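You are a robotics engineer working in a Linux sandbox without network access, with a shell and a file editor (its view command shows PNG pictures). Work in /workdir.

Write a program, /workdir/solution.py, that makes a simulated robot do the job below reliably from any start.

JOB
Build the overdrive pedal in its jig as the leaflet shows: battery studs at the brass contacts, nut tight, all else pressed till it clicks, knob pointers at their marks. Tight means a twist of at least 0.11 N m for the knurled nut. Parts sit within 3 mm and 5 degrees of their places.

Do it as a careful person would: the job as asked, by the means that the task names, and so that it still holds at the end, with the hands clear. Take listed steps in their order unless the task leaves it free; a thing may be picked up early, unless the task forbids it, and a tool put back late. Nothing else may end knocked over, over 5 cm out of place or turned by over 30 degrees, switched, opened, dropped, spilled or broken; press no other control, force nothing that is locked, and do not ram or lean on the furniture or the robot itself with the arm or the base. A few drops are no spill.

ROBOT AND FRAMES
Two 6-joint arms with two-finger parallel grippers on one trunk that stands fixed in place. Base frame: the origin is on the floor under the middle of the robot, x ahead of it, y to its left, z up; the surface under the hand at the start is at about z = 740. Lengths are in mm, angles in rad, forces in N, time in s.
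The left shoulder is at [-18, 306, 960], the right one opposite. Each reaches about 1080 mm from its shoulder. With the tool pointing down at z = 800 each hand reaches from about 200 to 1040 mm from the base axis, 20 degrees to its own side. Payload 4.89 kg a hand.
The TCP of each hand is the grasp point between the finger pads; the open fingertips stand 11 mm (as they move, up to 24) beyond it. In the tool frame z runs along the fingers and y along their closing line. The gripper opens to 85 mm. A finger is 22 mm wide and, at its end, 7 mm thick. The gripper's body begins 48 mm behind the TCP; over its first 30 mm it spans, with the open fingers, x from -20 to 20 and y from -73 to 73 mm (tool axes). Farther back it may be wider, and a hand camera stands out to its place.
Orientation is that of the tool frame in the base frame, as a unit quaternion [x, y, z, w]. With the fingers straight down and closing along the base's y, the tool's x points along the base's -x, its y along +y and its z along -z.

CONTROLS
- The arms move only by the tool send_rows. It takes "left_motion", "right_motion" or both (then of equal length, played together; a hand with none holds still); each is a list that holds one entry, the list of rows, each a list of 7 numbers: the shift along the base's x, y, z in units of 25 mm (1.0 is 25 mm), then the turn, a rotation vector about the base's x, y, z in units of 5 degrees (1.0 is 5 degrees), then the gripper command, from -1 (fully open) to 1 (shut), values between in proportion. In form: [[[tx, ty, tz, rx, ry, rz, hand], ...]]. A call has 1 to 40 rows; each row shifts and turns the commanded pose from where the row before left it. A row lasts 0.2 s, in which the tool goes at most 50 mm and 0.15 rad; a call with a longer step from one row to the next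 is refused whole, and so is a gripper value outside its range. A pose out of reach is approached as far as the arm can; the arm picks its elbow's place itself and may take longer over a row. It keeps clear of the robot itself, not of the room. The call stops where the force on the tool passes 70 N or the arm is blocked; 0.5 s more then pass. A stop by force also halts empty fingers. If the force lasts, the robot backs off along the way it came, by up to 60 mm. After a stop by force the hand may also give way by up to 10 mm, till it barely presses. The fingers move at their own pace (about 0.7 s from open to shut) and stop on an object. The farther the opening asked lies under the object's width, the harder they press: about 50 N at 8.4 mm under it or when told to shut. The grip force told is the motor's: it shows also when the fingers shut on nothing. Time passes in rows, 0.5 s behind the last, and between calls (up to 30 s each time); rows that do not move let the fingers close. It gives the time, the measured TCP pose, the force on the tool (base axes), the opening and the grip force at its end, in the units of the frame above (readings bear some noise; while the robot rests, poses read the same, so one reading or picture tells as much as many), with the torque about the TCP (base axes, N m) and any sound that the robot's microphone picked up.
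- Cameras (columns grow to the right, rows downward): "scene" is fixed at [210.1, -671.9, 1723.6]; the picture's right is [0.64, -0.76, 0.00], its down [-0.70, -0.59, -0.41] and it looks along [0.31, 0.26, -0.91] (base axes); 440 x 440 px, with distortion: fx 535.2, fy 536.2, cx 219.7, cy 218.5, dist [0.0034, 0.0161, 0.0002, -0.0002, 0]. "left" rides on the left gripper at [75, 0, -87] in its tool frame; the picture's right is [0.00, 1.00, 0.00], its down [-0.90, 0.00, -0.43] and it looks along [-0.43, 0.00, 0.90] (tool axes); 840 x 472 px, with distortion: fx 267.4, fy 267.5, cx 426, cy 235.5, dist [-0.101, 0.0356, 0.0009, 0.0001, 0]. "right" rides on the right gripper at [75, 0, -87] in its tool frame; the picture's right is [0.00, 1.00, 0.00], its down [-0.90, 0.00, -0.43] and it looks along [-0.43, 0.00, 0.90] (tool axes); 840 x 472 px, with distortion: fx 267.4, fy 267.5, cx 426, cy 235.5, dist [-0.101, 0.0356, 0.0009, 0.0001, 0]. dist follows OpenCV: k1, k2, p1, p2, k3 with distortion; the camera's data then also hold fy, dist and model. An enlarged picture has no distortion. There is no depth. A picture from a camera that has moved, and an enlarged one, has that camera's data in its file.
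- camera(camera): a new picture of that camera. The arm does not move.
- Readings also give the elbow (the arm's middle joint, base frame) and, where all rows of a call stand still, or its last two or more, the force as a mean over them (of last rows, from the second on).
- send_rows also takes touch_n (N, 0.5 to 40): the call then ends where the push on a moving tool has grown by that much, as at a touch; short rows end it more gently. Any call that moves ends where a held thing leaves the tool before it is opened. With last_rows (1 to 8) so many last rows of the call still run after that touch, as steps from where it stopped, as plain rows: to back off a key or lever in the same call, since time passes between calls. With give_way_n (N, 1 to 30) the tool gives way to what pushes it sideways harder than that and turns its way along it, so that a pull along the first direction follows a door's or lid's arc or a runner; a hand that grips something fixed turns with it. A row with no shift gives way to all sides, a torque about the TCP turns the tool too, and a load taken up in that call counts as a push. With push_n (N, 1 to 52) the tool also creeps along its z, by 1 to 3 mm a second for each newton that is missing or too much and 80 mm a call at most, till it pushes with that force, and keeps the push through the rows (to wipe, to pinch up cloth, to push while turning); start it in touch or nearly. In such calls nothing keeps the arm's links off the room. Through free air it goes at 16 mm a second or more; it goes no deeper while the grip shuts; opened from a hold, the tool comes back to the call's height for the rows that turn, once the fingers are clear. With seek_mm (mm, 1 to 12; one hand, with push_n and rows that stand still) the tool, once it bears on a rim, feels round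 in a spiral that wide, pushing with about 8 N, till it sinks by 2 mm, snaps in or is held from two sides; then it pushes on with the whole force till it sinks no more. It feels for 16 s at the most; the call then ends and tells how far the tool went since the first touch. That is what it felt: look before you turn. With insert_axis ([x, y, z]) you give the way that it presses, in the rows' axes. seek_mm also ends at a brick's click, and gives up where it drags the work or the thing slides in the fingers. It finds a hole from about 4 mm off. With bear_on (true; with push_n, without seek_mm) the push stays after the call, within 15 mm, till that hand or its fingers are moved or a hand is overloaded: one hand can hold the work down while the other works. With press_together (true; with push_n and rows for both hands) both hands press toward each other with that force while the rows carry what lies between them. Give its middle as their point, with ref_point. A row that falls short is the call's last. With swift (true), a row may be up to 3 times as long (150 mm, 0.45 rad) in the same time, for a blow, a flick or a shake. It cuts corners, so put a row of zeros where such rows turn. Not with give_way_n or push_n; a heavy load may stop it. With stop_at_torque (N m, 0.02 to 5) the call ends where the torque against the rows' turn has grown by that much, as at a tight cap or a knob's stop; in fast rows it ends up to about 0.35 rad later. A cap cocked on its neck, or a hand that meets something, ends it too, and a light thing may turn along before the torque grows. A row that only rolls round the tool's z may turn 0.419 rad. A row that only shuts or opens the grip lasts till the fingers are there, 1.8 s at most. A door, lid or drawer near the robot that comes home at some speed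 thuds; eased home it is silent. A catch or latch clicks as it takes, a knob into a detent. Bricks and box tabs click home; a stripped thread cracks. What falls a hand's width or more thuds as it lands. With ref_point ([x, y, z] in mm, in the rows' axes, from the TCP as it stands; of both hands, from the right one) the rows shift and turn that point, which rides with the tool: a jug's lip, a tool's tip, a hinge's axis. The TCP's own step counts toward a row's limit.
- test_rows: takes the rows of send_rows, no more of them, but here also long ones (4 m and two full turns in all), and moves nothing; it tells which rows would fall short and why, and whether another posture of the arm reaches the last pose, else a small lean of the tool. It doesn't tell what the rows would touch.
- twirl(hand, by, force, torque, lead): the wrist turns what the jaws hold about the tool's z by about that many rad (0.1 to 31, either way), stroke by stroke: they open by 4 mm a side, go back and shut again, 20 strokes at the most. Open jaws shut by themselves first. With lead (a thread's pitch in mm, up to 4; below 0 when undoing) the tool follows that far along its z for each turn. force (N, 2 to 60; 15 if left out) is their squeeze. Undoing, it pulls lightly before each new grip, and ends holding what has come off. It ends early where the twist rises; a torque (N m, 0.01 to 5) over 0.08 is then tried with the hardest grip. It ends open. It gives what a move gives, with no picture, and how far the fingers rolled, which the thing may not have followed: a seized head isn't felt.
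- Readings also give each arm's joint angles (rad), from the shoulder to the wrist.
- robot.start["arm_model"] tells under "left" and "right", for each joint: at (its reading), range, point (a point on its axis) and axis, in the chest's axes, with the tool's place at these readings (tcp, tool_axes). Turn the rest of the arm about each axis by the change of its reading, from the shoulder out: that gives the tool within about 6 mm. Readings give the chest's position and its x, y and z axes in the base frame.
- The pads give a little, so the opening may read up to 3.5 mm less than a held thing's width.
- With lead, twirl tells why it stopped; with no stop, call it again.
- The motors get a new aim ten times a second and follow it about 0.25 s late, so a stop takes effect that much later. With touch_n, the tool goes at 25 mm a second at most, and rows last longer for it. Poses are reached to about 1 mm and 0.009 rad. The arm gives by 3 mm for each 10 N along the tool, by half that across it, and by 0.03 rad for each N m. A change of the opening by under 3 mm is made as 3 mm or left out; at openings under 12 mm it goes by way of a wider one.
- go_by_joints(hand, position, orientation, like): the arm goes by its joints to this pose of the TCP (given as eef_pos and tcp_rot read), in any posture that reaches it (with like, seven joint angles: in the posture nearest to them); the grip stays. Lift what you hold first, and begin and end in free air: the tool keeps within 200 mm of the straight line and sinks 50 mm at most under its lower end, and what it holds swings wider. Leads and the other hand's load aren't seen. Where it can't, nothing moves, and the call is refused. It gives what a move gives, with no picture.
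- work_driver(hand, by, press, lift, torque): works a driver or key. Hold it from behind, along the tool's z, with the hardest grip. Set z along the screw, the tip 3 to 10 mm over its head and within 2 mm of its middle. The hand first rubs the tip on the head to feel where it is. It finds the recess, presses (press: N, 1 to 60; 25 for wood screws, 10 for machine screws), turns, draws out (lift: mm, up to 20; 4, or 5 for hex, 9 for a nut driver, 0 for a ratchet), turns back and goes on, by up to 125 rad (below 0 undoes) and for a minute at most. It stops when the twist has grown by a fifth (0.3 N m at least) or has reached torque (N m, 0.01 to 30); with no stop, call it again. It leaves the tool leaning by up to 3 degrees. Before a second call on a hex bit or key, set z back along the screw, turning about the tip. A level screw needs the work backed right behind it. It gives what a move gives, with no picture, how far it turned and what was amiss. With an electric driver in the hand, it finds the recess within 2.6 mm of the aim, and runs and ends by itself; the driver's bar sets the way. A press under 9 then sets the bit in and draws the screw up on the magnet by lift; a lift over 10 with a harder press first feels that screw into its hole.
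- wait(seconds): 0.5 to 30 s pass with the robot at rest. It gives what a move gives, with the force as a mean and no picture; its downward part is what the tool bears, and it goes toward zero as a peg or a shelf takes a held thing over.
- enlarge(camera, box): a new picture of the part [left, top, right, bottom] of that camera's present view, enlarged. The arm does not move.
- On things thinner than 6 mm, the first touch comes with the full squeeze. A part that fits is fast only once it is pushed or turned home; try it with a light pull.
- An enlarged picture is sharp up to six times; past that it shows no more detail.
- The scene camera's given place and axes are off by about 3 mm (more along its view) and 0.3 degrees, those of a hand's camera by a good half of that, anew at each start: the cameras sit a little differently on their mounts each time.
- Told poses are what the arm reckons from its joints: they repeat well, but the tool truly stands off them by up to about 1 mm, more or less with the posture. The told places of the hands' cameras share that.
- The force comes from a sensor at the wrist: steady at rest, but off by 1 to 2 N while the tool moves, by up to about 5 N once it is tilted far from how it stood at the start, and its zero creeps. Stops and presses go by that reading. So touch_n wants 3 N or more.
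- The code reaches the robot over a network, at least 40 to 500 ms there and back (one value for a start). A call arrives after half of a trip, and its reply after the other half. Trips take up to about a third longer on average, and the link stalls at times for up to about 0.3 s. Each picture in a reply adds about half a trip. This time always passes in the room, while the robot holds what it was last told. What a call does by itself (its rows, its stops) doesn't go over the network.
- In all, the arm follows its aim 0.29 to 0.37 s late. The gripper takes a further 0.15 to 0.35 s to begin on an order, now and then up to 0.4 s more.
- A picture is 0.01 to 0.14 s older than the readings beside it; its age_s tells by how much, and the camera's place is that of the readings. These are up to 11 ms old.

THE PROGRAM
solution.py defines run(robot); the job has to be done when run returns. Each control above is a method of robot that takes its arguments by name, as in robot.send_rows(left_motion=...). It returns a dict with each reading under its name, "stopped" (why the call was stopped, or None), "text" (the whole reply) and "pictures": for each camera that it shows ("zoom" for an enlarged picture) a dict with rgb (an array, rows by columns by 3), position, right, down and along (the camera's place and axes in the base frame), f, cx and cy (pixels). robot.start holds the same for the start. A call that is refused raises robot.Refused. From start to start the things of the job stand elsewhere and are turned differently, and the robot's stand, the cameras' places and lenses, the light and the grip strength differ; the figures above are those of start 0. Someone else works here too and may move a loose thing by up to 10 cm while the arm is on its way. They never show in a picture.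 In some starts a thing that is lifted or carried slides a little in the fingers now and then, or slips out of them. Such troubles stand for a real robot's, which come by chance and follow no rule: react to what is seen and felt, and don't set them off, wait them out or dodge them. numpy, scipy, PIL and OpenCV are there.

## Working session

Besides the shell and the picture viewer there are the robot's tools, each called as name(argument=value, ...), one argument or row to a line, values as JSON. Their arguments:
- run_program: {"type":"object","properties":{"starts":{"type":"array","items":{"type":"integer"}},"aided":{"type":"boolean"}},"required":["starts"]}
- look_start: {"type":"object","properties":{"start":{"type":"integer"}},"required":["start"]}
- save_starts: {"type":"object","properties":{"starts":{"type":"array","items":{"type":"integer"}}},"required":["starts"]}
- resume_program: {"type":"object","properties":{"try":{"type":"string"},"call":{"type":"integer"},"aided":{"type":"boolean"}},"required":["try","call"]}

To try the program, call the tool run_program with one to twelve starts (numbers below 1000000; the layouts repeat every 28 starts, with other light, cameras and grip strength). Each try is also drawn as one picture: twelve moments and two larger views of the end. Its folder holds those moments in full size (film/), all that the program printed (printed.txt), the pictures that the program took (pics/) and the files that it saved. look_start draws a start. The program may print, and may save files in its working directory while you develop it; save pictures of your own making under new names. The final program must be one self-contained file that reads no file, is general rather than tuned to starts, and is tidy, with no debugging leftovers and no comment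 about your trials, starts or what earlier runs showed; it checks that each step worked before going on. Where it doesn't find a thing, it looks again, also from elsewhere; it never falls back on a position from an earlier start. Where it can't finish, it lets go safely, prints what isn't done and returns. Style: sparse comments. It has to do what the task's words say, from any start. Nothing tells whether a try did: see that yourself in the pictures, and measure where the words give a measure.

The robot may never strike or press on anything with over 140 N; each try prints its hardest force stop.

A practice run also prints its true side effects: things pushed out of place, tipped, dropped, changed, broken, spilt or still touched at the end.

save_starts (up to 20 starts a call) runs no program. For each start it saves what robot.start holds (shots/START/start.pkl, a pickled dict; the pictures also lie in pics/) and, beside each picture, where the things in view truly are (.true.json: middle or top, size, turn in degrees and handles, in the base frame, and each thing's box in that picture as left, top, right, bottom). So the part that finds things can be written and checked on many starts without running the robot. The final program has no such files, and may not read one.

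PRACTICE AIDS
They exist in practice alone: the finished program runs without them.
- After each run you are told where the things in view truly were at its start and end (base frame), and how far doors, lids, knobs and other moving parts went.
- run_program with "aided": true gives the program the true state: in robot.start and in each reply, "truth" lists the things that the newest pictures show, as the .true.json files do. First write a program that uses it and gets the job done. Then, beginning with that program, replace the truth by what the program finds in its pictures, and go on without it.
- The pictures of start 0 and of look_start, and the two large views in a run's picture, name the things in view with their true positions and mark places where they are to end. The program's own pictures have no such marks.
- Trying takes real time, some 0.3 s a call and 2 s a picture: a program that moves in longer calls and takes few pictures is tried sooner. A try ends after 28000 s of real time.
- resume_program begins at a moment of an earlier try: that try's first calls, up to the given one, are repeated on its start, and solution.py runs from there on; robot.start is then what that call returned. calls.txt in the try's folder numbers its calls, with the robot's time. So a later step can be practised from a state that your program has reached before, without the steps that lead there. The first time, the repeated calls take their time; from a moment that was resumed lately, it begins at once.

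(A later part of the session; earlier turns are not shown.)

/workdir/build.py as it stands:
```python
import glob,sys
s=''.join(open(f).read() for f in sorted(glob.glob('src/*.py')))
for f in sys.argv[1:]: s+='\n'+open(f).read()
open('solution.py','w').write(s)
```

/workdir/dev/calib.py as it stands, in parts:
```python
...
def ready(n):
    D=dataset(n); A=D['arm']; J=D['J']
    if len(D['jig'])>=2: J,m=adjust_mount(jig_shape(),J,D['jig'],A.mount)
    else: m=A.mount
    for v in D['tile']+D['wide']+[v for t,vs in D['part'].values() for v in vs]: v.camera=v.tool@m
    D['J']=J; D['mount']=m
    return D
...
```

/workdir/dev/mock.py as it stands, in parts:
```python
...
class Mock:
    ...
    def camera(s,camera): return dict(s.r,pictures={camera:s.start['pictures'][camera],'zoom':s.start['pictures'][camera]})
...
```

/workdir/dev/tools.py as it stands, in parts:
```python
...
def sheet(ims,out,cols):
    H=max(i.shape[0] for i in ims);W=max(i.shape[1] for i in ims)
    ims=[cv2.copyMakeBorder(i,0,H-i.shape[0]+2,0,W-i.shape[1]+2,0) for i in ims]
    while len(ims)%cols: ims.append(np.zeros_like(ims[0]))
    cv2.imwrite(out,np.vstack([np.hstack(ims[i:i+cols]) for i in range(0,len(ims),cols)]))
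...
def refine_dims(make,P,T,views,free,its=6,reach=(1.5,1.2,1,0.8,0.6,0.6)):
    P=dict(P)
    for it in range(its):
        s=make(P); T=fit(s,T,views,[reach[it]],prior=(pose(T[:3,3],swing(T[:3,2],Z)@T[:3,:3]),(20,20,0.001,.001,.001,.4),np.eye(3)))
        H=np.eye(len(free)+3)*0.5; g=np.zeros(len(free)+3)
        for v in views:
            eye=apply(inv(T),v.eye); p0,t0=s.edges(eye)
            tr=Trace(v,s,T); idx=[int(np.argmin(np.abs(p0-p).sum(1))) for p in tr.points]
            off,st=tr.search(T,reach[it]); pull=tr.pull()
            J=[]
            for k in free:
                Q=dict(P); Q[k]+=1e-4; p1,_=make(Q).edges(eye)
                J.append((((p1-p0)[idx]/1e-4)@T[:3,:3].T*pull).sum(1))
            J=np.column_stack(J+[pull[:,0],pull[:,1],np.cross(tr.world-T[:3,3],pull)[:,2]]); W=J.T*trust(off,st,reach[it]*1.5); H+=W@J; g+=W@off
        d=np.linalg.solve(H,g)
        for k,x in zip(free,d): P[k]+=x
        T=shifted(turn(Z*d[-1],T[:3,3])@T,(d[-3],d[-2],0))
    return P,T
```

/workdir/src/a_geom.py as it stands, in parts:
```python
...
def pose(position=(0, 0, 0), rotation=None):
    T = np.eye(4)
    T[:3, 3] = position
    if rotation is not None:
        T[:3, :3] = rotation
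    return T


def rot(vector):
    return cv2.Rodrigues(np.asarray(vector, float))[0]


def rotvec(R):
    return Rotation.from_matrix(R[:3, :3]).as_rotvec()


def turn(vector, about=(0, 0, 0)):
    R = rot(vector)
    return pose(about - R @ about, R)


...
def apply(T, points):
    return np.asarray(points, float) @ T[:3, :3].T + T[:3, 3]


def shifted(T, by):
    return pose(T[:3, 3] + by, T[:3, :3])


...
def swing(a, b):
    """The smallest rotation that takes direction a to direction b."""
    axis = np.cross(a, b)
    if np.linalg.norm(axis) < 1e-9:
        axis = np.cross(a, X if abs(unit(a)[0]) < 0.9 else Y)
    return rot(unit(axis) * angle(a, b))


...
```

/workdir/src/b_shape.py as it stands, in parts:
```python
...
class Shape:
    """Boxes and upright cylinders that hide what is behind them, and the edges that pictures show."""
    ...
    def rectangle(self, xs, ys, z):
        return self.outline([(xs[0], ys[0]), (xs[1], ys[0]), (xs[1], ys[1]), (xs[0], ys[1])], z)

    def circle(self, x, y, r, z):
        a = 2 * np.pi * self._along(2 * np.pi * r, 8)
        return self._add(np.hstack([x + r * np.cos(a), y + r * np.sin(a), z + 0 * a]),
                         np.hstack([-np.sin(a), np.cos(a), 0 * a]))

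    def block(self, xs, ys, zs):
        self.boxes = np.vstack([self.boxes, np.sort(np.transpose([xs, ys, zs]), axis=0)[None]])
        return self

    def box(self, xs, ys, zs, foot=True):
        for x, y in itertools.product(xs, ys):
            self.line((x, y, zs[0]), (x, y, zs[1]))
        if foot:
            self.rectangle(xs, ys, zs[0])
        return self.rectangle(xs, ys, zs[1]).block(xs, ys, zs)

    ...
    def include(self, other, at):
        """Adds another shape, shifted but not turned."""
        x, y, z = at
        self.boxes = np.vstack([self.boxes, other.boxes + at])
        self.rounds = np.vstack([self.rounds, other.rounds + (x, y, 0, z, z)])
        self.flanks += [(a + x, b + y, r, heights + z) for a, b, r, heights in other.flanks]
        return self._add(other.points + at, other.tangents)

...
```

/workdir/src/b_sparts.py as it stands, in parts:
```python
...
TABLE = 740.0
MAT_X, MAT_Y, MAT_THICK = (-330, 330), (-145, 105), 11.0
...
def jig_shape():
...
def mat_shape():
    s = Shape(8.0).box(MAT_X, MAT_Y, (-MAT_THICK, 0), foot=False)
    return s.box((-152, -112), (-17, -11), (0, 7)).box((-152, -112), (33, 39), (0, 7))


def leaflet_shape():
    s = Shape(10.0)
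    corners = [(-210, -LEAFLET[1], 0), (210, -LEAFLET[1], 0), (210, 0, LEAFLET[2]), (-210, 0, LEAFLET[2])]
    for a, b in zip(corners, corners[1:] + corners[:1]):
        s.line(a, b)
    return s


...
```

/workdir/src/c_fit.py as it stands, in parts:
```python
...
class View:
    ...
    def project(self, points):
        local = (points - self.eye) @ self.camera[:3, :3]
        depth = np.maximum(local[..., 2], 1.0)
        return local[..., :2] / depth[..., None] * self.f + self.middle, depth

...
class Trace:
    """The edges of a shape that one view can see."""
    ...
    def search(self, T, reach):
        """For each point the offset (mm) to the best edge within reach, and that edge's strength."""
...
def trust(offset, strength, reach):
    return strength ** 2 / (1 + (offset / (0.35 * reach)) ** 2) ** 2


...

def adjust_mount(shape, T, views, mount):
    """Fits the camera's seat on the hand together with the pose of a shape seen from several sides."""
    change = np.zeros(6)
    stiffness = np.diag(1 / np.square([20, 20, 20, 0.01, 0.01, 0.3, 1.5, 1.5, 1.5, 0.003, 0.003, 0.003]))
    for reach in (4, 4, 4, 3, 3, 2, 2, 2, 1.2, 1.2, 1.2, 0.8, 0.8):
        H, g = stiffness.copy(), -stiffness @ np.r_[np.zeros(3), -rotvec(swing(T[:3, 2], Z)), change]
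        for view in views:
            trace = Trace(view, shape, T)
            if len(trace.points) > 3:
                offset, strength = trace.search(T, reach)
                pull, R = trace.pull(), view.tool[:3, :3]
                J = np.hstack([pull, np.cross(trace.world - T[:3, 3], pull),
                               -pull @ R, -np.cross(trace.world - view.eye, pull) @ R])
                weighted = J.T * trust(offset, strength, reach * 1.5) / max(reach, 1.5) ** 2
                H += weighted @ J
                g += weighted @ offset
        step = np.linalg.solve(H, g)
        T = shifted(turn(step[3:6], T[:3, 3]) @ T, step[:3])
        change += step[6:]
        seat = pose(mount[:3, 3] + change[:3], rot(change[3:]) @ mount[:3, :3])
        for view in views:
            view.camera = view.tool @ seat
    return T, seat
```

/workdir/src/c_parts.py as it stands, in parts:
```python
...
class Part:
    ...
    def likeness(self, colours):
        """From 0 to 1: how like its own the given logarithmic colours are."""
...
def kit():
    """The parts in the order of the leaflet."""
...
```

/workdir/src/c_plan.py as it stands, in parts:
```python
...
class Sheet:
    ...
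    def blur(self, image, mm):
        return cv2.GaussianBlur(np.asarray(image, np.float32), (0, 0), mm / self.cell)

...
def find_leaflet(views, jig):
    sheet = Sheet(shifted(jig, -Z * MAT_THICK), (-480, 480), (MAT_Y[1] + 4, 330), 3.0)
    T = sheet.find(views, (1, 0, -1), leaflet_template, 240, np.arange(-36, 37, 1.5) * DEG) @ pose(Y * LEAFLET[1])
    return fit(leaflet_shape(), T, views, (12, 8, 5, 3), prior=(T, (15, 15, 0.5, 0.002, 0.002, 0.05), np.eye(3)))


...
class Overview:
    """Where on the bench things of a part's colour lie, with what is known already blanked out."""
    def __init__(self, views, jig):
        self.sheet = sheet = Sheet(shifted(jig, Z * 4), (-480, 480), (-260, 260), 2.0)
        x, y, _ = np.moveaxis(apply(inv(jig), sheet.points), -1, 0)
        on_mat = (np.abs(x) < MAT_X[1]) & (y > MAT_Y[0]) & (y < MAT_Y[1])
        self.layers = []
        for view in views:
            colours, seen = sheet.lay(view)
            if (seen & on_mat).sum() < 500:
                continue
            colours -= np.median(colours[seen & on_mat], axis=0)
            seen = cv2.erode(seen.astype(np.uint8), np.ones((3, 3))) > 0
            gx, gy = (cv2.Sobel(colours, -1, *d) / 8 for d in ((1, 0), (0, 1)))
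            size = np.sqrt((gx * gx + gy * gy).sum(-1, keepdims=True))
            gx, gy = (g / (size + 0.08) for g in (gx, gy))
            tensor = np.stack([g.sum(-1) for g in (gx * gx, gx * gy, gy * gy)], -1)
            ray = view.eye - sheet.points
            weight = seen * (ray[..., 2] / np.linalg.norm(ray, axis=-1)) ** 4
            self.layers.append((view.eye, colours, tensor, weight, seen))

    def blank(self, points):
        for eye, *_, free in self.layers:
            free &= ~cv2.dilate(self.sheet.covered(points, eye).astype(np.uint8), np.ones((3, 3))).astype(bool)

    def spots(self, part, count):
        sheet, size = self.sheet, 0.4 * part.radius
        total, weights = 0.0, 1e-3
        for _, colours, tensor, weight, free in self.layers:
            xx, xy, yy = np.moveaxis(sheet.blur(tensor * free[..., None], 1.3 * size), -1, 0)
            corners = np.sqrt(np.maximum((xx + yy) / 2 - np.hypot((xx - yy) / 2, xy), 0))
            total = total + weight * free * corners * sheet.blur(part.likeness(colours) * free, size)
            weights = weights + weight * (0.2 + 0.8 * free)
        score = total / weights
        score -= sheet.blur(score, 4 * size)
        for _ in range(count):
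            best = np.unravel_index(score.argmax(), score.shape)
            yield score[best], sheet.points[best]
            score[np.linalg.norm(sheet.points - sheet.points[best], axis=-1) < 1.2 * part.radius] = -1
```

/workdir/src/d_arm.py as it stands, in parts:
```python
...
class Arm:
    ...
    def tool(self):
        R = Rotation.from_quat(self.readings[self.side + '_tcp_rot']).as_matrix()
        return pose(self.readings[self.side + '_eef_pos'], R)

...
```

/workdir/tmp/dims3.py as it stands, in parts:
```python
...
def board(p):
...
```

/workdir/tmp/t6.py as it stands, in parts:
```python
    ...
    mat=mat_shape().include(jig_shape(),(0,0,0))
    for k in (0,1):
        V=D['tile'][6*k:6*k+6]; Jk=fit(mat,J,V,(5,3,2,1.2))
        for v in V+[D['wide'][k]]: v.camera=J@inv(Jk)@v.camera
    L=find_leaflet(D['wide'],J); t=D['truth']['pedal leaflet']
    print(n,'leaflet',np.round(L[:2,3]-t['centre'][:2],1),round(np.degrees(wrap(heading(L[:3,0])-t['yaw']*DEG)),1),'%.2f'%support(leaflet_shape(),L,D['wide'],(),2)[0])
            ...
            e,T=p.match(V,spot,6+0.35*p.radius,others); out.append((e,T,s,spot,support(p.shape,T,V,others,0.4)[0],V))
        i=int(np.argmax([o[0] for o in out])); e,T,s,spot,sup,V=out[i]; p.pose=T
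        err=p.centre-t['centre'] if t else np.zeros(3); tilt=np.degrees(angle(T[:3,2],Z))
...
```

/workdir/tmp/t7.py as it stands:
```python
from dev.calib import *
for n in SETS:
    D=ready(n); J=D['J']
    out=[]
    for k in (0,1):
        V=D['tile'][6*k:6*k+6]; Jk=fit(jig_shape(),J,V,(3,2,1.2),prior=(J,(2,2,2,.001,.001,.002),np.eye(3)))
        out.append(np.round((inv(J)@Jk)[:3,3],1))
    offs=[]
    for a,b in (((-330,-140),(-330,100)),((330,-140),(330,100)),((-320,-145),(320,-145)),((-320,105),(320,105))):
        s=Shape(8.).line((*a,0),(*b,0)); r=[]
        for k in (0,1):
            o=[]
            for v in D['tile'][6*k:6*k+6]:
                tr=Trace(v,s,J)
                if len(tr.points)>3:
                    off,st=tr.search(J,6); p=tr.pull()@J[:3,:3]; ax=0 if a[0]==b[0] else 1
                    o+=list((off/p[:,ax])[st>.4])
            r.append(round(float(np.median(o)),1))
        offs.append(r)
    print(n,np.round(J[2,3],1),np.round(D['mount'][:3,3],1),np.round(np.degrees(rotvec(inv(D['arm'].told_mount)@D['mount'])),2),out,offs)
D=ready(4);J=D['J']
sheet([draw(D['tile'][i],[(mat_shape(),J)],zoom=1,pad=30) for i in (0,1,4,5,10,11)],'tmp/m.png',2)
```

View /workdir/tmp/m.png

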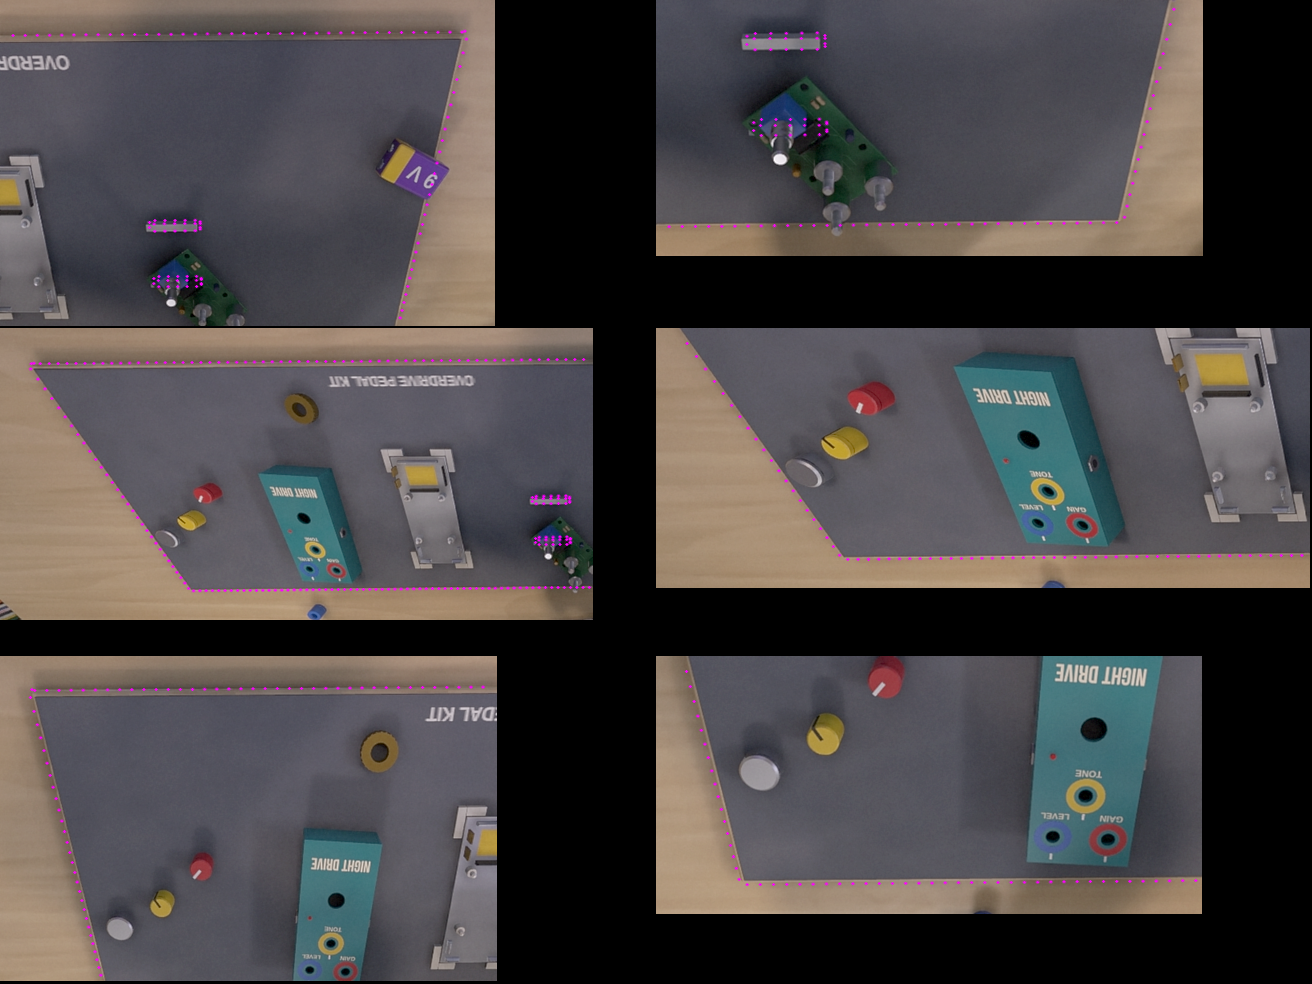

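```bash
cd /workdir && grep -h "pedal base plate" tmp/all.txt | awk '{print $NF,$(NF-1)}' | sort | uniq -c | head; python3 - <<'EOF'
s=open('src/c_fit.py').read()
a=s.index('def adjust_mount')
s=s[:a]+'''def adjust_mount(shape, T, views, mount):
    """Fits the camera's seat on the hand together with the pose of a shape on the mat, seen from several sides."""
    change = np.zeros(6)
    stiffness = np.diag(1 / np.square([20, 20, 0.5, 0.003, 0.003, 0.3, 1.7, 1.7, 4, 0.003, 0.003, 0.003]))
    for reach in (5, 5, 5, 4, 4, 3, 3, 2, 2, 2, 1.2, 1.2, 1.2, 0.8, 0.8):
        astray = np.r_[0, 0, T[2, 3] - TABLE - MAT_THICK, -rotvec(swing(T[:3, 2], Z)), change]
        H, g = stiffness.copy(), -stiffness @ astray
        for view in views:
            trace = Trace(view, shape, T)
            if len(trace.points) > 3:
                offset, strength = trace.search(T, reach)
                pull, R = trace.pull(), view.camera[:3, :3]
                J = np.hstack([pull, np.cross(trace.world - T[:3, 3], pull),
                               -pull @ R, -np.cross(trace.world - view.eye, pull) @ R])
                weighted = J.T * trust(offset, strength, reach * 1.5) / max(reach, 1.5) ** 2
                H += weighted @ J
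                g += weighted @ offset
        step = np.linalg.solve(H, g)
        T = shifted(turn(step[3:6], T[:3, 3]) @ T, step[:3])
        change += step[6:]
        seat = mount @ pose(change[:3], rot(change[3:]))
        for view in views:
            view.camera = view.tool @ seat
    return T, seat


'''
open('src/c_fit.py','w').write(s)
s=open('src/b_sparts.py').read()
s=s.replace('''    s = Shape(8.0).box(MAT_X, MAT_Y, (-MAT_THICK, 0), foot=False)
''','''    s = Shape(8.0).rectangle((-326.8, 326.8), (-143, 101.8), 0).block(MAT_X, MAT_Y, (-MAT_THICK, -0.1))
''')
open('src/b_sparts.py','w').write(s)
EOF
python3 build.py; cat > tmp/t8.py <<'EOF'
from dev.calib import *
def make(P): return Shape(2.).box((P['x0'],P['x1']),(P['a0'],P['a1']),(0,P['h'])).box((P['x0'],P['x1']),(P['b0'],P['b1']),(0,P['h'])).include(jig_shape(),(0,0,0))
for n in (0,9,11,12,19):
    D=ready(n); J=D['J']
    P=dict(x0=-152.1,x1=-112,a0=-16.1,a1=-10,b0=34.1,b1=40,h=6.1)
    P,T=refine_dims(make,P,J,D['tile'],list(P),reach=(2.5,2,1.5,1.2,1,1))
    print(n,{k:round(float(v),1) for k,v in P.items()})
EOF
./py tmp/t7.py; ./py tmp/t8.py
```

```text
     24 769.0] [751.0,
0 750.9 [ 76.   -1.1 -91.3] [-0.01 -0.03 -0.03] [array([ 0.1, -0.4,  0.6]), array([-0.2,  0. ,  0.1])] [[4.1, 3.8], [-2.1, -3.5], [-0.4, -0.6], [-3.8, -3.5]]
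2 750.9 [ 76.4  -0.1 -91.9] [ 0.01 -0.02  0.01] [array([-0.8,  0.2, -0.1]), array([-0.9,  0.1,  0.1])] [[2.8, 1.5], [-4.7, -3.9], [-0.1, 0.3], [-3.5, -3.3]]
4 751.0 [ 75.3   0.5 -89.6] [0.04 0.02 0.16] [array([0.2, 0.4, 1.3]), array([0.3, 0.5, 0. ])] [[3.8, 4.7], [-1.1, -2.6], [0.1, 0.0], [-2.1, -3.0]]
5 751.0 [ 75.5  -0.1 -87.9] [0. 0. 0.] [array([ 0.5, -1.4,  1.5]), array([-0.6, -1. , -0.5])] [[3.1, 2.2], [0.5, -1.5], [1.2, 1.8], [0.8, 0.4]]
6 751.0 [ 75.4   0.1 -87.5] [-0.  0.  0.] [array([-3.4, -3.3,  4.6]), array([ 2.7, -1.7,  3.2])] [[5.2, 3.1], [6.3, 1.8], [-0.4, 0.4], [-3.5, -2.8]]
8 751.0 [ 77.   -0.3 -89.7] [ 0.04 -0.    0.03] [array([-0.3,  0.3,  1.4]), array([ 0.6,  0.8, -0.5])] [[3.4, 5.8], [-1.9, -2.1], [0.5, 0.2], [-2.2, -2.6]]
9 751.0 [ 75.5  -0.6 -88.6] [-0.05 -0.03  0.05] [array([-0.3, -0.1,  0.4]), array([-0.8,  0.9, -0.5])] [[3.2, 2.2], [-3.6, -3.7], [-0.1, 0.1], [-3.3, -2.5]]
11 751.0 [ 74.8  -1.  -89.2] [-0.05 -0.03 -0.06] [array([-0.6, -0.7,  0.2]), array([-0.5, -0.3,  0.1])] [[3.0, 2.1], [-4.5, -3.5], [-0.8, -0.3], [-4.3, -3.7]]
12 751.1 [ 75.1  -0.6 -85.2] [ 0.04 -0.02 -0.09] [array([-0.4,  0.1,  0.4]), array([ 0.1, -0. ,  0.4])] [[3.3, 3.7], [-3.4, -3.1], [0.3, 0.3], [-3.2, -3.3]]
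14 751.0 [ 73.2   1.8 -84.6] [-0.08  0.07  0.1 ] [array([ 0.5, -0.6,  0.8]), array([-0.1,  0.3, -0.6])] [[4.5, 4.0], [-1.5, -3.4], [-0.4, -0.0], [-4.0, -3.5]]
16 751.0 [ 72.1   1.  -83.4] [-0.03  0.01  0.08] [array([-0.9,  0. ,  1.5]), array([-0.3, -0.3,  0.3])] [[2.9, 3.0], [-3.8, -3.4], [0.6, -0.1], [-2.8, -3.9]]
19 751.0 [ 75.5   1.6 -86.8] [0.05 0.07 0.14] [array([-0.2,  0.1,  1.2]), array([ 0.2, -0.2, -0.1])] [[3.6, 4.4], [-2.1, -2.8], [0.0, -0.5], [-2.8, -3.8]]/workdir/solution.py:432: RuntimeWarning: Mean of empty slice.
  level = int(np.clip(np.round(np.log2(reach / 8 * self.scale.mean())), 0, 3))
numpy/_core/_methods.py:144: RuntimeWarning: invalid value encountered in scalar divide
  ret = ret.dtype.type(ret / rcount)
Traceback (most recent call last):
  File "/workdir/tmp/t8.py", line 6, in <module>
    P,T=refine_dims(make,P,J,D['tile'],list(P),reach=(2.5,2,1.5,1.2,1,1))
        ~~~~~~~~~~~^^^^^^^^^^^^^^^^^^^^^^^^^^^^^^^^^^^^^^^^^^^^^^^^^^^^^^
  File "/workdir/dev/tools.py", line 38, in refine_dims
    off,st=tr.search(T,reach[it]); pull=tr.pull()
           ~~~~~~~~~^^^^^^^^^^^^^
  File "/workdir/solution.py", line 432, in search
    level = int(np.clip(np.round(np.log2(reach / 8 * self.scale.mean())), 0, 3))
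ValueError: cannot convert float NaN to integer
```

```bash
cd /workdir && cat > tmp/t9.py <<'EOF'
from dev.calib import *
ims=[]
for n in (0,2,14,16):
    D=ready(n); v=D['wide'][0]
    im=(255*(v.rgb[...,::-1]/255.)**.6).astype(np.uint8); z=5
    lo=np.array([290,180]); im=cv2.resize(im[180:330,290:570],None,fx=z,fy=z,interpolation=cv2.INTER_CUBIC)
    P=np.array([(x,s*42.5,11-u) for s in (-1,1) for x in (-11,11) for u in (0,37.5)])
    for m,c in ((D['mount'],(0,255,0)),(D['arm'].told_mount,(0,0,255))):
        v.camera=v.tool@m
        for u in v.project(apply(v.tool,P))[0]:
            q=(u-lo+.5)*z-.5; cv2.circle(im,(int(q[0]),int(q[1])),4,c,-1)
    ims.append(cv2.resize(im,None,fx=.66,fy=.66))
sheet(ims,'tmp/m.png',2)
EOF
./py tmp/t9.py
```

```text
(no output)
```

View /workdir/tmp/m.png

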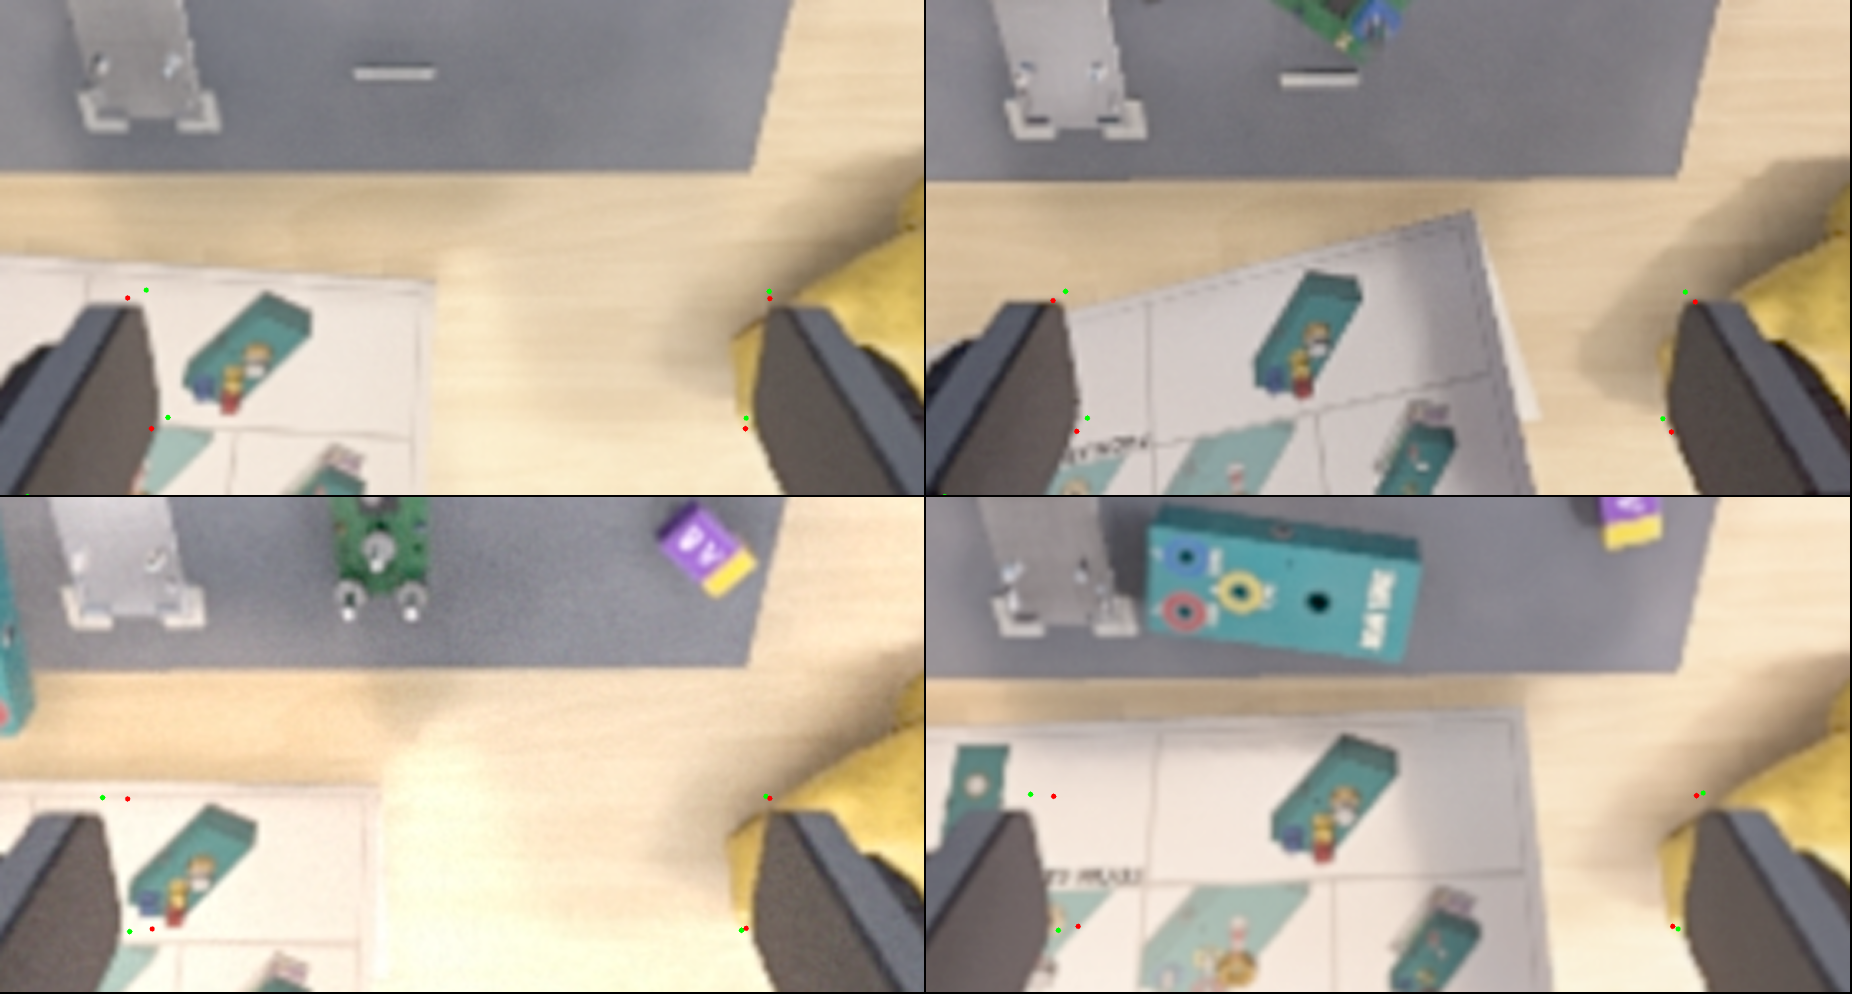

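```bash
cd /workdir
sed -i 's/            tr=Trace(v,s,T); idx=/            tr=Trace(v,s,T)\n            if len(tr.points)<4: continue\n            idx=/' dev/tools.py; ./py tmp/t8.py; cat > tmp/t10.py <<'EOF'
from dev.calib import *
ims=[]
for n in (0,14):
    D=ready(n); J=D['J']; L=find_leaflet(D['wide'],J)
    O=Overview(D['tile'],J); O.blank(apply(J,jig_shape().points)); O.blank(apply(L,leaflet_shape().points))
    for b in mat_shape().boxes[1:]: O.blank(apply(J,list(itertools.product(*b.T))))
    P=kit()
    for p in [P[i] for i in (4,5,1)]:
        sheet_,size=O.sheet,0.4*p.radius; tot=[0,0];W=1e-3
        for _, colours, tensor, weight, free in O.layers:
            xx, xy, yy = np.moveaxis(sheet_.blur(tensor * free[..., None], 1.3 * size), -1, 0)
            corners = np.sqrt(np.maximum((xx + yy) / 2 - np.hypot((xx - yy) / 2, xy), 0))
            tot[0]=tot[0]+weight*free*corners; tot[1]=tot[1]+weight*free*sheet_.blur(p.likeness(colours) * free, size); W=W+weight*(0.2+.8*free)
        ims.append(np.clip(np.dstack([tot[0]/W*400,tot[1]/W*255,tot[1]/W*255]),0,255).astype(np.uint8)[::-1])
ims=[cv2.resize(i,None,fx=1.3,fy=1.3) for i in ims]
sheet(ims,'tmp/m.png',3)
EOF
./py tmp/t10.py
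```

```text
0 {'x0': -150.7, 'x1': -110.1, 'a0': -17.6, 'a1': -11.6, 'b0': 32.4, 'b1': 38.5, 'h': 6.1}
9 {'x0': -150.1, 'x1': -109.7, 'a0': -17.8, 'a1': -11.8, 'b0': 32.3, 'b1': 38.1, 'h': 7.2}
11 {'x0': -155.4, 'x1': -114.3, 'a0': -15.2, 'a1': -9.0, 'b0': 35.5, 'b1': 41.9, 'h': 0.2}
12 {'x0': -150.2, 'x1': -109.8, 'a0': -17.8, 'a1': -11.6, 'b0': 32.4, 'b1': 38.5, 'h': 6.4}
19 {'x0': -150.4, 'x1': -110.0, 'a0': -17.7, 'a1': -11.5, 'b0': 32.3, 'b1': 38.8, 'h': 6.2}
```

View /workdir/tmp/m.png

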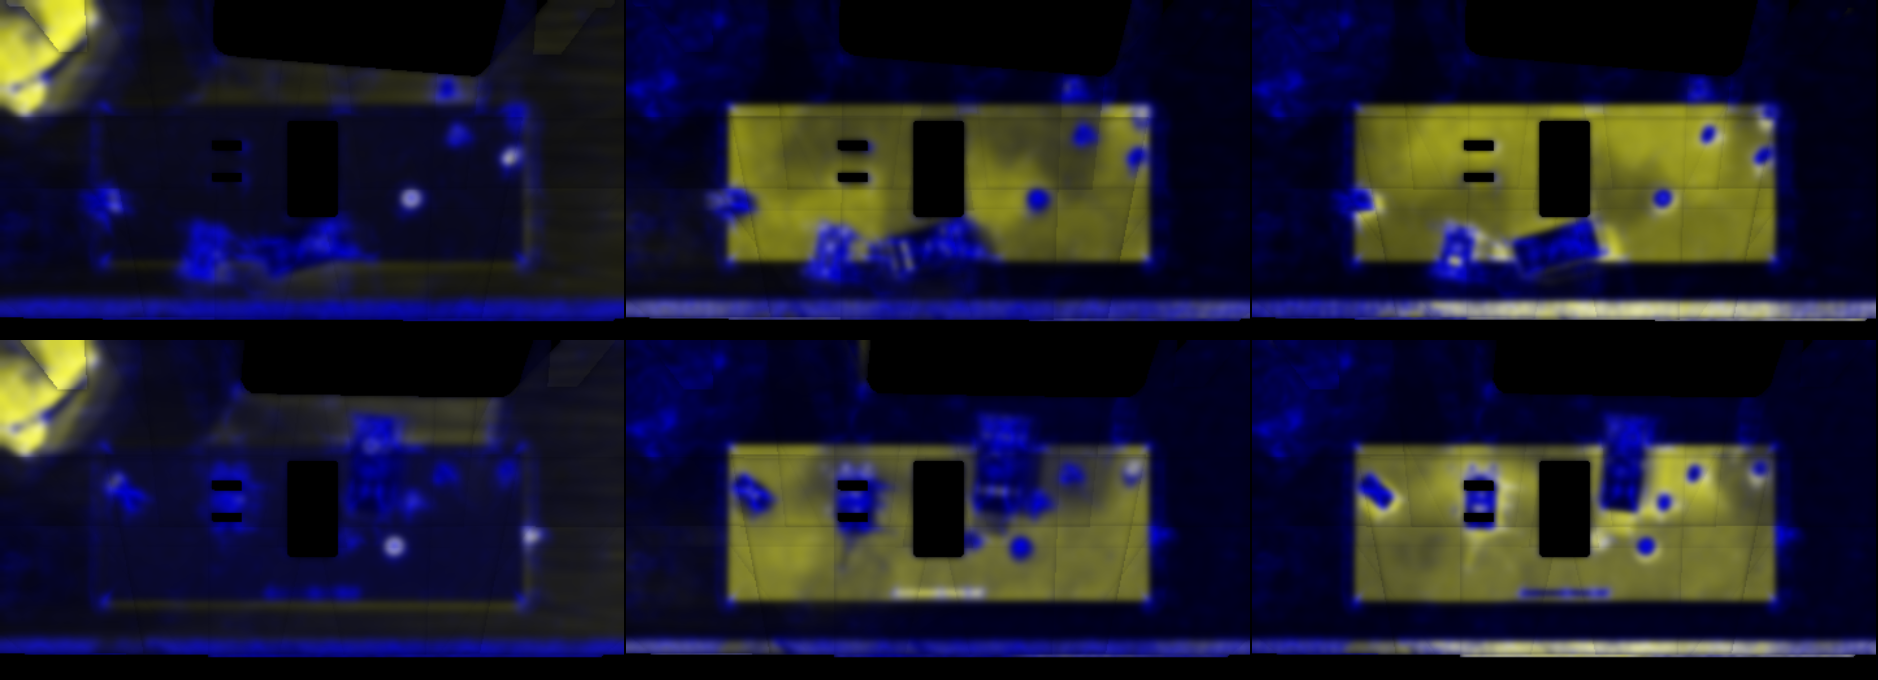

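```bash
cd /workdir && python3 - <<'EOF'
s=open('src/b_sparts.py').read()
s=s.replace("s.box((-152, -112), (-17, -11), (0, 7)).box((-152, -112), (33, 39), (0, 7))","s.box((-150.3, -110), (-17.7, -11.6), (0, 6.3)).box((-150.3, -110), (32.4, 38.5), (0, 6.3))")
open('src/b_sparts.py','w').write(s)
s=open('src/c_plan.py').read()
s=s.replace('''            seen = cv2.erode(seen.astype(np.uint8), np.ones((3, 3))) > 0
''','''            wooden = ((colours[..., 0] - colours[..., 2] > 0.2) & seen).sum(1) >= 0.4 * seen.sum(1)
            seen &= wooden[:, None] | (y > MAT_Y[0] - 20)
            seen = cv2.erode(seen.astype(np.uint8), np.ones((5, 5))) > 0
''')
s=s.replace('''            total = total + weight * free * corners * sheet.blur(part.likeness(colours) * free, size)
''','''            like = part.likeness(colours) * free
            about = sheet.blur(like, 4 * size) / (sheet.blur(free, 4 * size) + 1e-3)
            total = total + weight * free * corners * np.maximum(sheet.blur(like, size) - 0.7 * about, 0)
''')
open('src/c_plan.py','w').write(s)
s=open('tmp/t6.py').read()
a=s.index("    for k in (0,1):"); b=s.index("    L=find")
s=s[:a]+s[b:]
s=s.replace("t=D['truth']['pedal leaflet']","t=D['truth'].get('pedal leaflet',dict(centre=[0,0],yaw=0))").replace("np.argmax([o[0] for o in out])","np.argmax([max(o[0],1)*o[2] for o in out])")
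open('tmp/t6.py','w').write(s)
EOF
python3 build.py; (OMP_NUM_THREADS=1 ./py tmp/t6.py 0 2 4 5 6 8 > tmp/a.txt 2>&1 & OMP_NUM_THREADS=1 ./py tmp/t6.py 9 11 12 14 16 19 > tmp/b.txt 2>&1; wait); cat tmp/a.txt tmp/b.txt
```

```text
0 leaflet [1.7 0.4] 0.3 0.45
      yellow knob 0 [-0.  -0.2  0. ] spot [ 5. -7.] yaw -14/-20 tilt 2/0 [(19.0, 52, 0.43), (14.4, 52, 0.43), (8.3, 1, 0.23), (5.6, 0, 0.22)]
      nut 0 [-0.8  0.3  1.8] spot [-2.  3.] yaw 118/-180 tilt 2/0 [(15.5, 119, 0.57), (11.4, 12, 0.27), (10.6, 19, 0.28), (9.7, 2, 0.23)]
  BAD cap 0 [-1.4  0.6  0.9] spot [ 8. -5.] yaw 28/104 tilt 9/0 [(11.9, 64, 0.43), (7.6, 45, 0.45), (7.0, 19, 0.32), (6.8, 21, 0.29)]
  BAD chip 0 [-10.1  -1.1   7.3] spot [ 3. -9.] yaw -86/-177 tilt 156/0 [(14.0, 103, 0.37), (11.8, 100, 0.6), (10.4, 64, 0.38), (8.5, 20, 0.32)]
   22.4s
2 leaflet [1.3 2.6] 0.2 0.40
  BAD yellow knob 0 [ 1.   0.7 -0.1] spot [ 4. -2.] yaw 135/-130 tilt 4/0 [(21.8, 43, 0.4), (10.6, 4, 0.24), (5.7, 42, 0.4), (5.0, 0, 0.22)]
      nut 0 [ 0.5  0.8 -0.4] spot [-3.  7.] yaw 3/-170 tilt 3/0 [(12.8, 90, 0.55), (12.0, 23, 0.3), (11.3, 42, 0.37), (10.7, 37, 0.43)]
      cap 1 [ 1.   1.2 -1. ] spot [-0.  2.] yaw -161/-39 tilt 1/0 [(11.8, 30, 0.36), (10.4, 74, 0.49), (9.9, 74, 0.47), (8.8, 59, 0.42)]
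  BAD chip 3 [-120.7 -294.6   13.6] spot [ 1. -2.] yaw 144/-163 tilt 94/0 [(9.9, 26, 0.31), (9.6, 29, 0.29), (9.3, 25, 0.28), (8.6, 46, 0.32)]
   21.3s
4 leaflet [4.4 1.6] -0.1 0.51
  BAD yellow knob 0 [ 2.1 -0.4  1.6] spot [2. 1.] yaw 160/163 tilt 8/0 [(20.9, 54, 0.42), (7.7, -12, 0.16), (7.2, 3, 0.24), (5.7, 53, 0.42)]
      nut 0 [ 1.  -0.4  1. ] spot [-3. -3.] yaw 173/-136 tilt 1/0 [(16.0, 136, 0.66), (11.0, 32, 0.33), (9.2, 27, 0.31), (9.2, 134, 0.65)]
      cap 1 [ 2.3 -0.2 -1.6] spot [1. 3.] yaw -144/-104 tilt 1/0 [(11.4, 10, 0.3), (10.6, 44, 0.38), (10.6, 16, 0.3), (9.7, 3, 0.23)]
  BAD chip 3 [ 0.9 -0.   0.8] spot [0. 1.] yaw -52/-52 tilt 179/90 [(7.1, 88, 0.37), (6.9, 22, 0.38), (6.7, 34, 0.37), (6.6, 162, 0.66)]
   21.5s
5 leaflet [ 827.4 -496.6] -75.9 0.41
  BAD battery 0 [2.6 1.  0.9] spot [-4. 11.] yaw -107/-107 tilt 21/21 [(7.7, 117, 0.45), (0.8, 48, 0.38), (0.7, 27, 0.31), (0.7, 118, 0.45)]
  BAD yellow knob 0 [ 2.6 -0.7  2.8] spot [ 5. -5.] yaw 48/47 tilt 1/0 [(20.0, 74, 0.48), (8.3, -6, 0.18), (6.1, -1, 0.21), (5.9, 4, 0.24)]
      nut 0 [ 1.7 -1.2  1.3] spot [ 2. -2.] yaw 91/24 tilt 45/44 [(12.2, 123, 0.58), (11.6, 2, 0.23), (10.3, 26, 0.31), (9.8, 38, 0.4)]
  BAD cap 0 [-66.3 251.5  -4.1] spot [ 9. -9.] yaw -90/8 tilt 85/0 [(12.9, 42, 0.43), (12.4, 2, 0.23), (12.1, 15, 0.27), (10.6, 15, 0.28)]
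      chip 0 [ 2.5 -0.9  2.5] spot [-6. -8.] yaw -137/45 tilt 2/0 [(11.2, 33, 0.33), (8.5, 34, 0.33), (8.2, 44, 0.35), (6.8, 5, 0.26)]
   21.4s
6 leaflet [ 802. -430.] -99.5 0.45
  BAD cover 0 [-3.7 -3.3  5.8] spot [12. -4.] yaw -94/-94 tilt 0/0 [(7.2, 698, 0.45), (1.5, -181, 0.16), (0.9, -387, 0.11), (0.8, -26, 0.21)]
  BAD board 0 [-2.2 -4.2  5.8] spot [ 2. 20.] yaw -12/-12 tilt 1/0 [(7.6, 320, 0.29), (2.1, -453, 0.1), (0.6, -490, 0.06), (0.6, -372, 0.06)]
  BAD battery 0 [-3.  -4.1  4. ] spot [2. 0.] yaw 28/28 tilt 1/0 [(13.9, 274, 0.44), (1.0, 38, 0.43), (1.0, 49, 0.33), (0.8, 7, 0.24)]
  BAD red knob 0 [-3.5 -2.4  7.3] spot [ 3. -2.] yaw -67/-62 tilt 4/0 [(17.5, 27, 0.32), (3.4, 29, 0.33), (1.7, 12, 0.26), (1.6, 4, 0.24)]
  BAD blue knob 1 [-4.2 -2.9  6.7] spot [  8. -16.] yaw -19/-21 tilt 2/0 [(10.7, 22, 0.34), (6.3, 54, 0.44), (0.9, 18, 0.35), (0.7, 32, 0.43)]
  BAD yellow knob 0 [-4.4 -2.9  6.8] spot [ 5. -2.] yaw -8/-12 tilt 1/0 [(15.5, 85, 0.53), (6.9, -7, 0.19), (6.9, 12, 0.26), (5.5, 85, 0.52)]
  BAD nut 0 [-3.4 -3.   6.2] spot [-4. -2.] yaw -61/140 tilt 5/0 [(14.2, 102, 0.43), (11.7, 56, 0.36), (11.5, 66, 0.37), (10.3, 2, 0.22)]
  BAD cap 1 [-149.8  308.7   44.2] spot [ 15. -30.] yaw 90/-165 tilt 96/30 [(12.2, 17, 0.27), (11.7, 29, 0.29), (11.2, 7, 0.25), (10.7, 23, 0.28)]
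  BAD chip 2 [-2.8 -6.2 16.2] spot [-0.  7.] yaw 125/-86 tilt 98/0 [(7.7, -20, 0.05), (7.5, 86, 0.34), (7.4, 118, 0.36), (6.9, 71, 0.46)]
   26.7s
8 leaflet [4.8 1. ] -0.0 0.46
  BAD blue knob 0 [ 3.4 -0.6  0.2] spot [-1.  2.] yaw -111/-112 tilt 3/0 [(16.3, 42, 0.43), (9.4, 43, 0.43), (1.1, 1, 0.23), (0.8, 18, 0.29)]
  BAD yellow knob 0 [ 2.6 -0.5  0.7] spot [ 4. -4.] yaw -53/-53 tilt 3/0 [(23.2, 52, 0.43), (8.4, -3, 0.21), (6.8, 39, 0.38), (5.5, -2, 0.2)]
      nut 0 [ 2.2 -0.5 -0. ] spot [-4.  3.] yaw -6/-33 tilt 0/0 [(13.7, 115, 0.68), (10.4, 17, 0.29), (9.4, 21, 0.29), (8.4, -1, 0.22)]
      cap 0 [ 1.9 -0.2  0.8] spot [-1.  1.] yaw -13/-128 tilt 179/180 [(14.4, 57, 0.39), (12.9, 24, 0.34), (12.3, 15, 0.27), (11.5, 10, 0.25)]
  BAD chip 0 [2.4 1.1 1.4] spot [ 6. -6.] yaw -24/155 tilt 162/0 [(10.1, 12, 0.26), (9.8, 12, 0.26), (6.7, 16, 0.27), (6.6, 1, 0.22)]
   19.8s
9 leaflet [ 3.5 -1.6] -0.1 0.41
  BAD battery 0 [ 0.2 -0.3  1.5] spot [ 8. -2.] yaw 124/123 tilt 7/0 [(13.7, 80, 0.35), (0.9, -1, 0.22), (0.8, 26, 0.3), (0.7, 1, 0.24)]
      nut 0 [0.2 2.  1.4] spot [4. 2.] yaw -175/-81 tilt 1/180 [(15.4, 71, 0.43), (11.8, 16, 0.28), (9.1, 26, 0.31), (8.9, 46, 0.49)]
      cap 2 [-0.7  1.4  0.2] spot [-5.  5.] yaw 65/117 tilt 1/0 [(11.3, 19, 0.31), (11.0, 13, 0.27), (10.4, 78, 0.49), (10.3, 20, 0.3)]
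  BAD chip 2 [-126.  -243.4   11.2] spot [ 5. -8.] yaw -136/-80 tilt 95/0 [(10.3, 21, 0.27), (8.8, 32, 0.33), (6.6, 43, 0.32), (6.3, 8, 0.24)]
   21.0s
11 leaflet [-0.8  2.8] 0.3 0.42
  BAD red knob 0 [-0.7  0.6  1. ] spot [-1. -0.] yaw 36/26 tilt 2/0 [(21.2, 44, 0.38), (3.8, 41, 0.37), (1.8, 9, 0.3), (1.7, 11, 0.31)]
  BAD yellow knob 0 [-0.5  0.9  0.3] spot [-1.  0.] yaw 176/-172 tilt 1/0 [(21.6, 46, 0.41), (9.1, 2, 0.23), (8.3, 44, 0.4), (7.1, 2, 0.23)]
      nut 0 [-0.5  0.8 -0.3] spot [-3.  4.] yaw 63/40 tilt 1/0 [(14.5, 98, 0.61), (11.4, 29, 0.32), (10.2, 28, 0.32), (9.7, 0, 0.22)]
  BAD cap 3 [-142.5  181.8   16.3] spot [16. -3.] yaw -45/-151 tilt 85/180 [(12.5, 8, 0.25), (11.3, 61, 0.4), (10.6, 44, 0.44), (10.5, 74, 0.47)]
  BAD chip 1 [-16.   -8.   15.1] spot [7. 6.] yaw -53/9 tilt 123/0 [(12.8, 82, 0.48), (12.6, 109, 0.46), (11.8, 8, 0.24), (7.7, 87, 0.42)]
   21.8s
12 leaflet [ 9.6 93.4] 0.4 0.30
  BAD red knob 0 [ 1.2 -0.2  0.8] spot [1. 3.] yaw 160/162 tilt 6/0 [(19.3, 23, 0.34), (5.5, 23, 0.34), (2.1, 29, 0.36), (1.7, 29, 0.34)]
  BAD yellow knob 0 [ 2.  -0.3 -0.8] spot [ 2. -2.] yaw -50/-118 tilt 1/0 [(20.6, 38, 0.37), (7.3, 30, 0.36), (5.3, -3, 0.2), (4.9, 8, 0.27)]
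      nut 0 [1.  0.6 0.5] spot [ 1. -2.] yaw 93/-87 tilt 92/90 [(15.9, 86, 0.53), (11.0, 44, 0.37), (10.2, 26, 0.31), (8.5, 8, 0.26)]
      cap 3 [ 1.2 -0.1 -0.3] spot [-3.  7.] yaw -116/161 tilt 0/0 [(12.0, 12, 0.27), (11.6, 9, 0.26), (11.5, 34, 0.4), (10.1, 61, 0.42)]
  BAD chip 2 [ 18.2 242.8  34.9] spot [ 8. 10.] yaw -153/-179 tilt 87/90 [(13.6, 64, 0.38), (8.9, 91, 0.43), (8.4, 115, 0.48), (7.9, 38, 0.3)]
   21.1s
14 leaflet [  0.9 -14.3] 0.0 0.34
      nut 0 [-1.6  0.2  1.9] spot [-4.  1.] yaw 58/74 tilt 2/0 [(16.6, 104, 0.53), (10.9, 6, 0.24), (10.7, 39, 0.36), (10.3, 21, 0.31)]
  BAD cap 1 [-195.2  290.5    2.3] spot [7. 5.] yaw -90/31 tilt 85/0 [(12.4, 7, 0.25), (10.9, 46, 0.39), (9.8, 20, 0.27), (9.2, 2, 0.23)]
  BAD chip 2 [ 122.4 -107.6   23. ] spot [14.  4.] yaw -53/-127 tilt 60/0 [(9.0, -5, 0.2), (8.8, 20, 0.26), (8.8, 66, 0.37), (8.2, 0, 0.22)]
   22.9s
16 leaflet [ 4.  -0.5] -0.1 0.40
  BAD red knob 0 [1.7 0.1 0.3] spot [-1.  2.] yaw 95/-129 tilt 6/0 [(20.4, 23, 0.33), (7.1, 24, 0.35), (2.5, 18, 0.32), (2.5, 18, 0.32)]
  BAD yellow knob 0 [ 1.7 -0.9 -0.7] spot [ 0. -4.] yaw 36/37 tilt 5/0 [(23.0, 49, 0.46), (9.4, -2, 0.21), (6.0, 9, 0.27), (5.5, 48, 0.45)]
      nut 2 [0.6 0.4 0.3] spot [-1.  8.] yaw 96/114 tilt 33/32 [(11.0, 24, 0.3), (10.6, 33, 0.34), (9.6, 96, 0.5), (9.1, 37, 0.36)]
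      cap 3 [ 1.2  0.6 -0.2] spot [ 3. -0.] yaw 159/66 tilt 1/0 [(12.7, 25, 0.32), (12.0, 5, 0.24), (11.7, 13, 0.28), (10.4, 71, 0.48)]
  BAD chip 0 [-119.7 -163.2   24.5] spot [  6. -40.] yaw -180/94 tilt 90/0 [(8.9, 55, 0.34), (8.7, 52, 0.38), (8.4, 57, 0.39), (7.9, -5, 0.0)]
   19.8s
19 leaflet [4.1 0.8] 0.1 0.45
  BAD red knob 0 [ 1.7 -0.4  0.8] spot [1. 0.] yaw 139/-72 tilt 3/0 [(21.0, 40, 0.34), (3.0, 43, 0.34), (2.0, 4, 0.24), (1.7, 5, 0.24)]
  BAD blue knob 0 [ 1.6 -0.8  1.2] spot [1. 2.] yaw 154/154 tilt 6/0 [(16.3, 50, 0.33), (4.1, 34, 0.32), (0.9, 9, 0.26), (0.8, 49, 0.32)]
  BAD yellow knob 0 [ 1.9 -1.   0.4] spot [ 2. -0.] yaw 176/-155 tilt 4/0 [(23.0, 58, 0.38), (9.1, -2, 0.21), (6.9, -1, 0.22), (6.1, 6, 0.25)]
      nut 0 [1.4 0.  1.3] spot [-6.  3.] yaw 144/153 tilt 2/0 [(16.9, 125, 0.47), (13.0, 124, 0.46), (11.0, 36, 0.34), (9.8, 27, 0.32)]
      cap 0 [ 0.3 -0.9  0.8] spot [4. 3.] yaw 123/144 tilt 1/0 [(14.0, 49, 0.37), (11.4, -1, 0.22), (10.3, -6, 0.19), (9.0, 16, 0.4)]
      chip 1 [ 0.8 -0.8 -0. ] spot [0. 1.] yaw -163/36 tilt 91/90 [(10.5, 53, 0.31), (7.4, 186, 0.53), (6.3, 47, 0.34), (6.2, 32, 0.27)]
   25.2s
```

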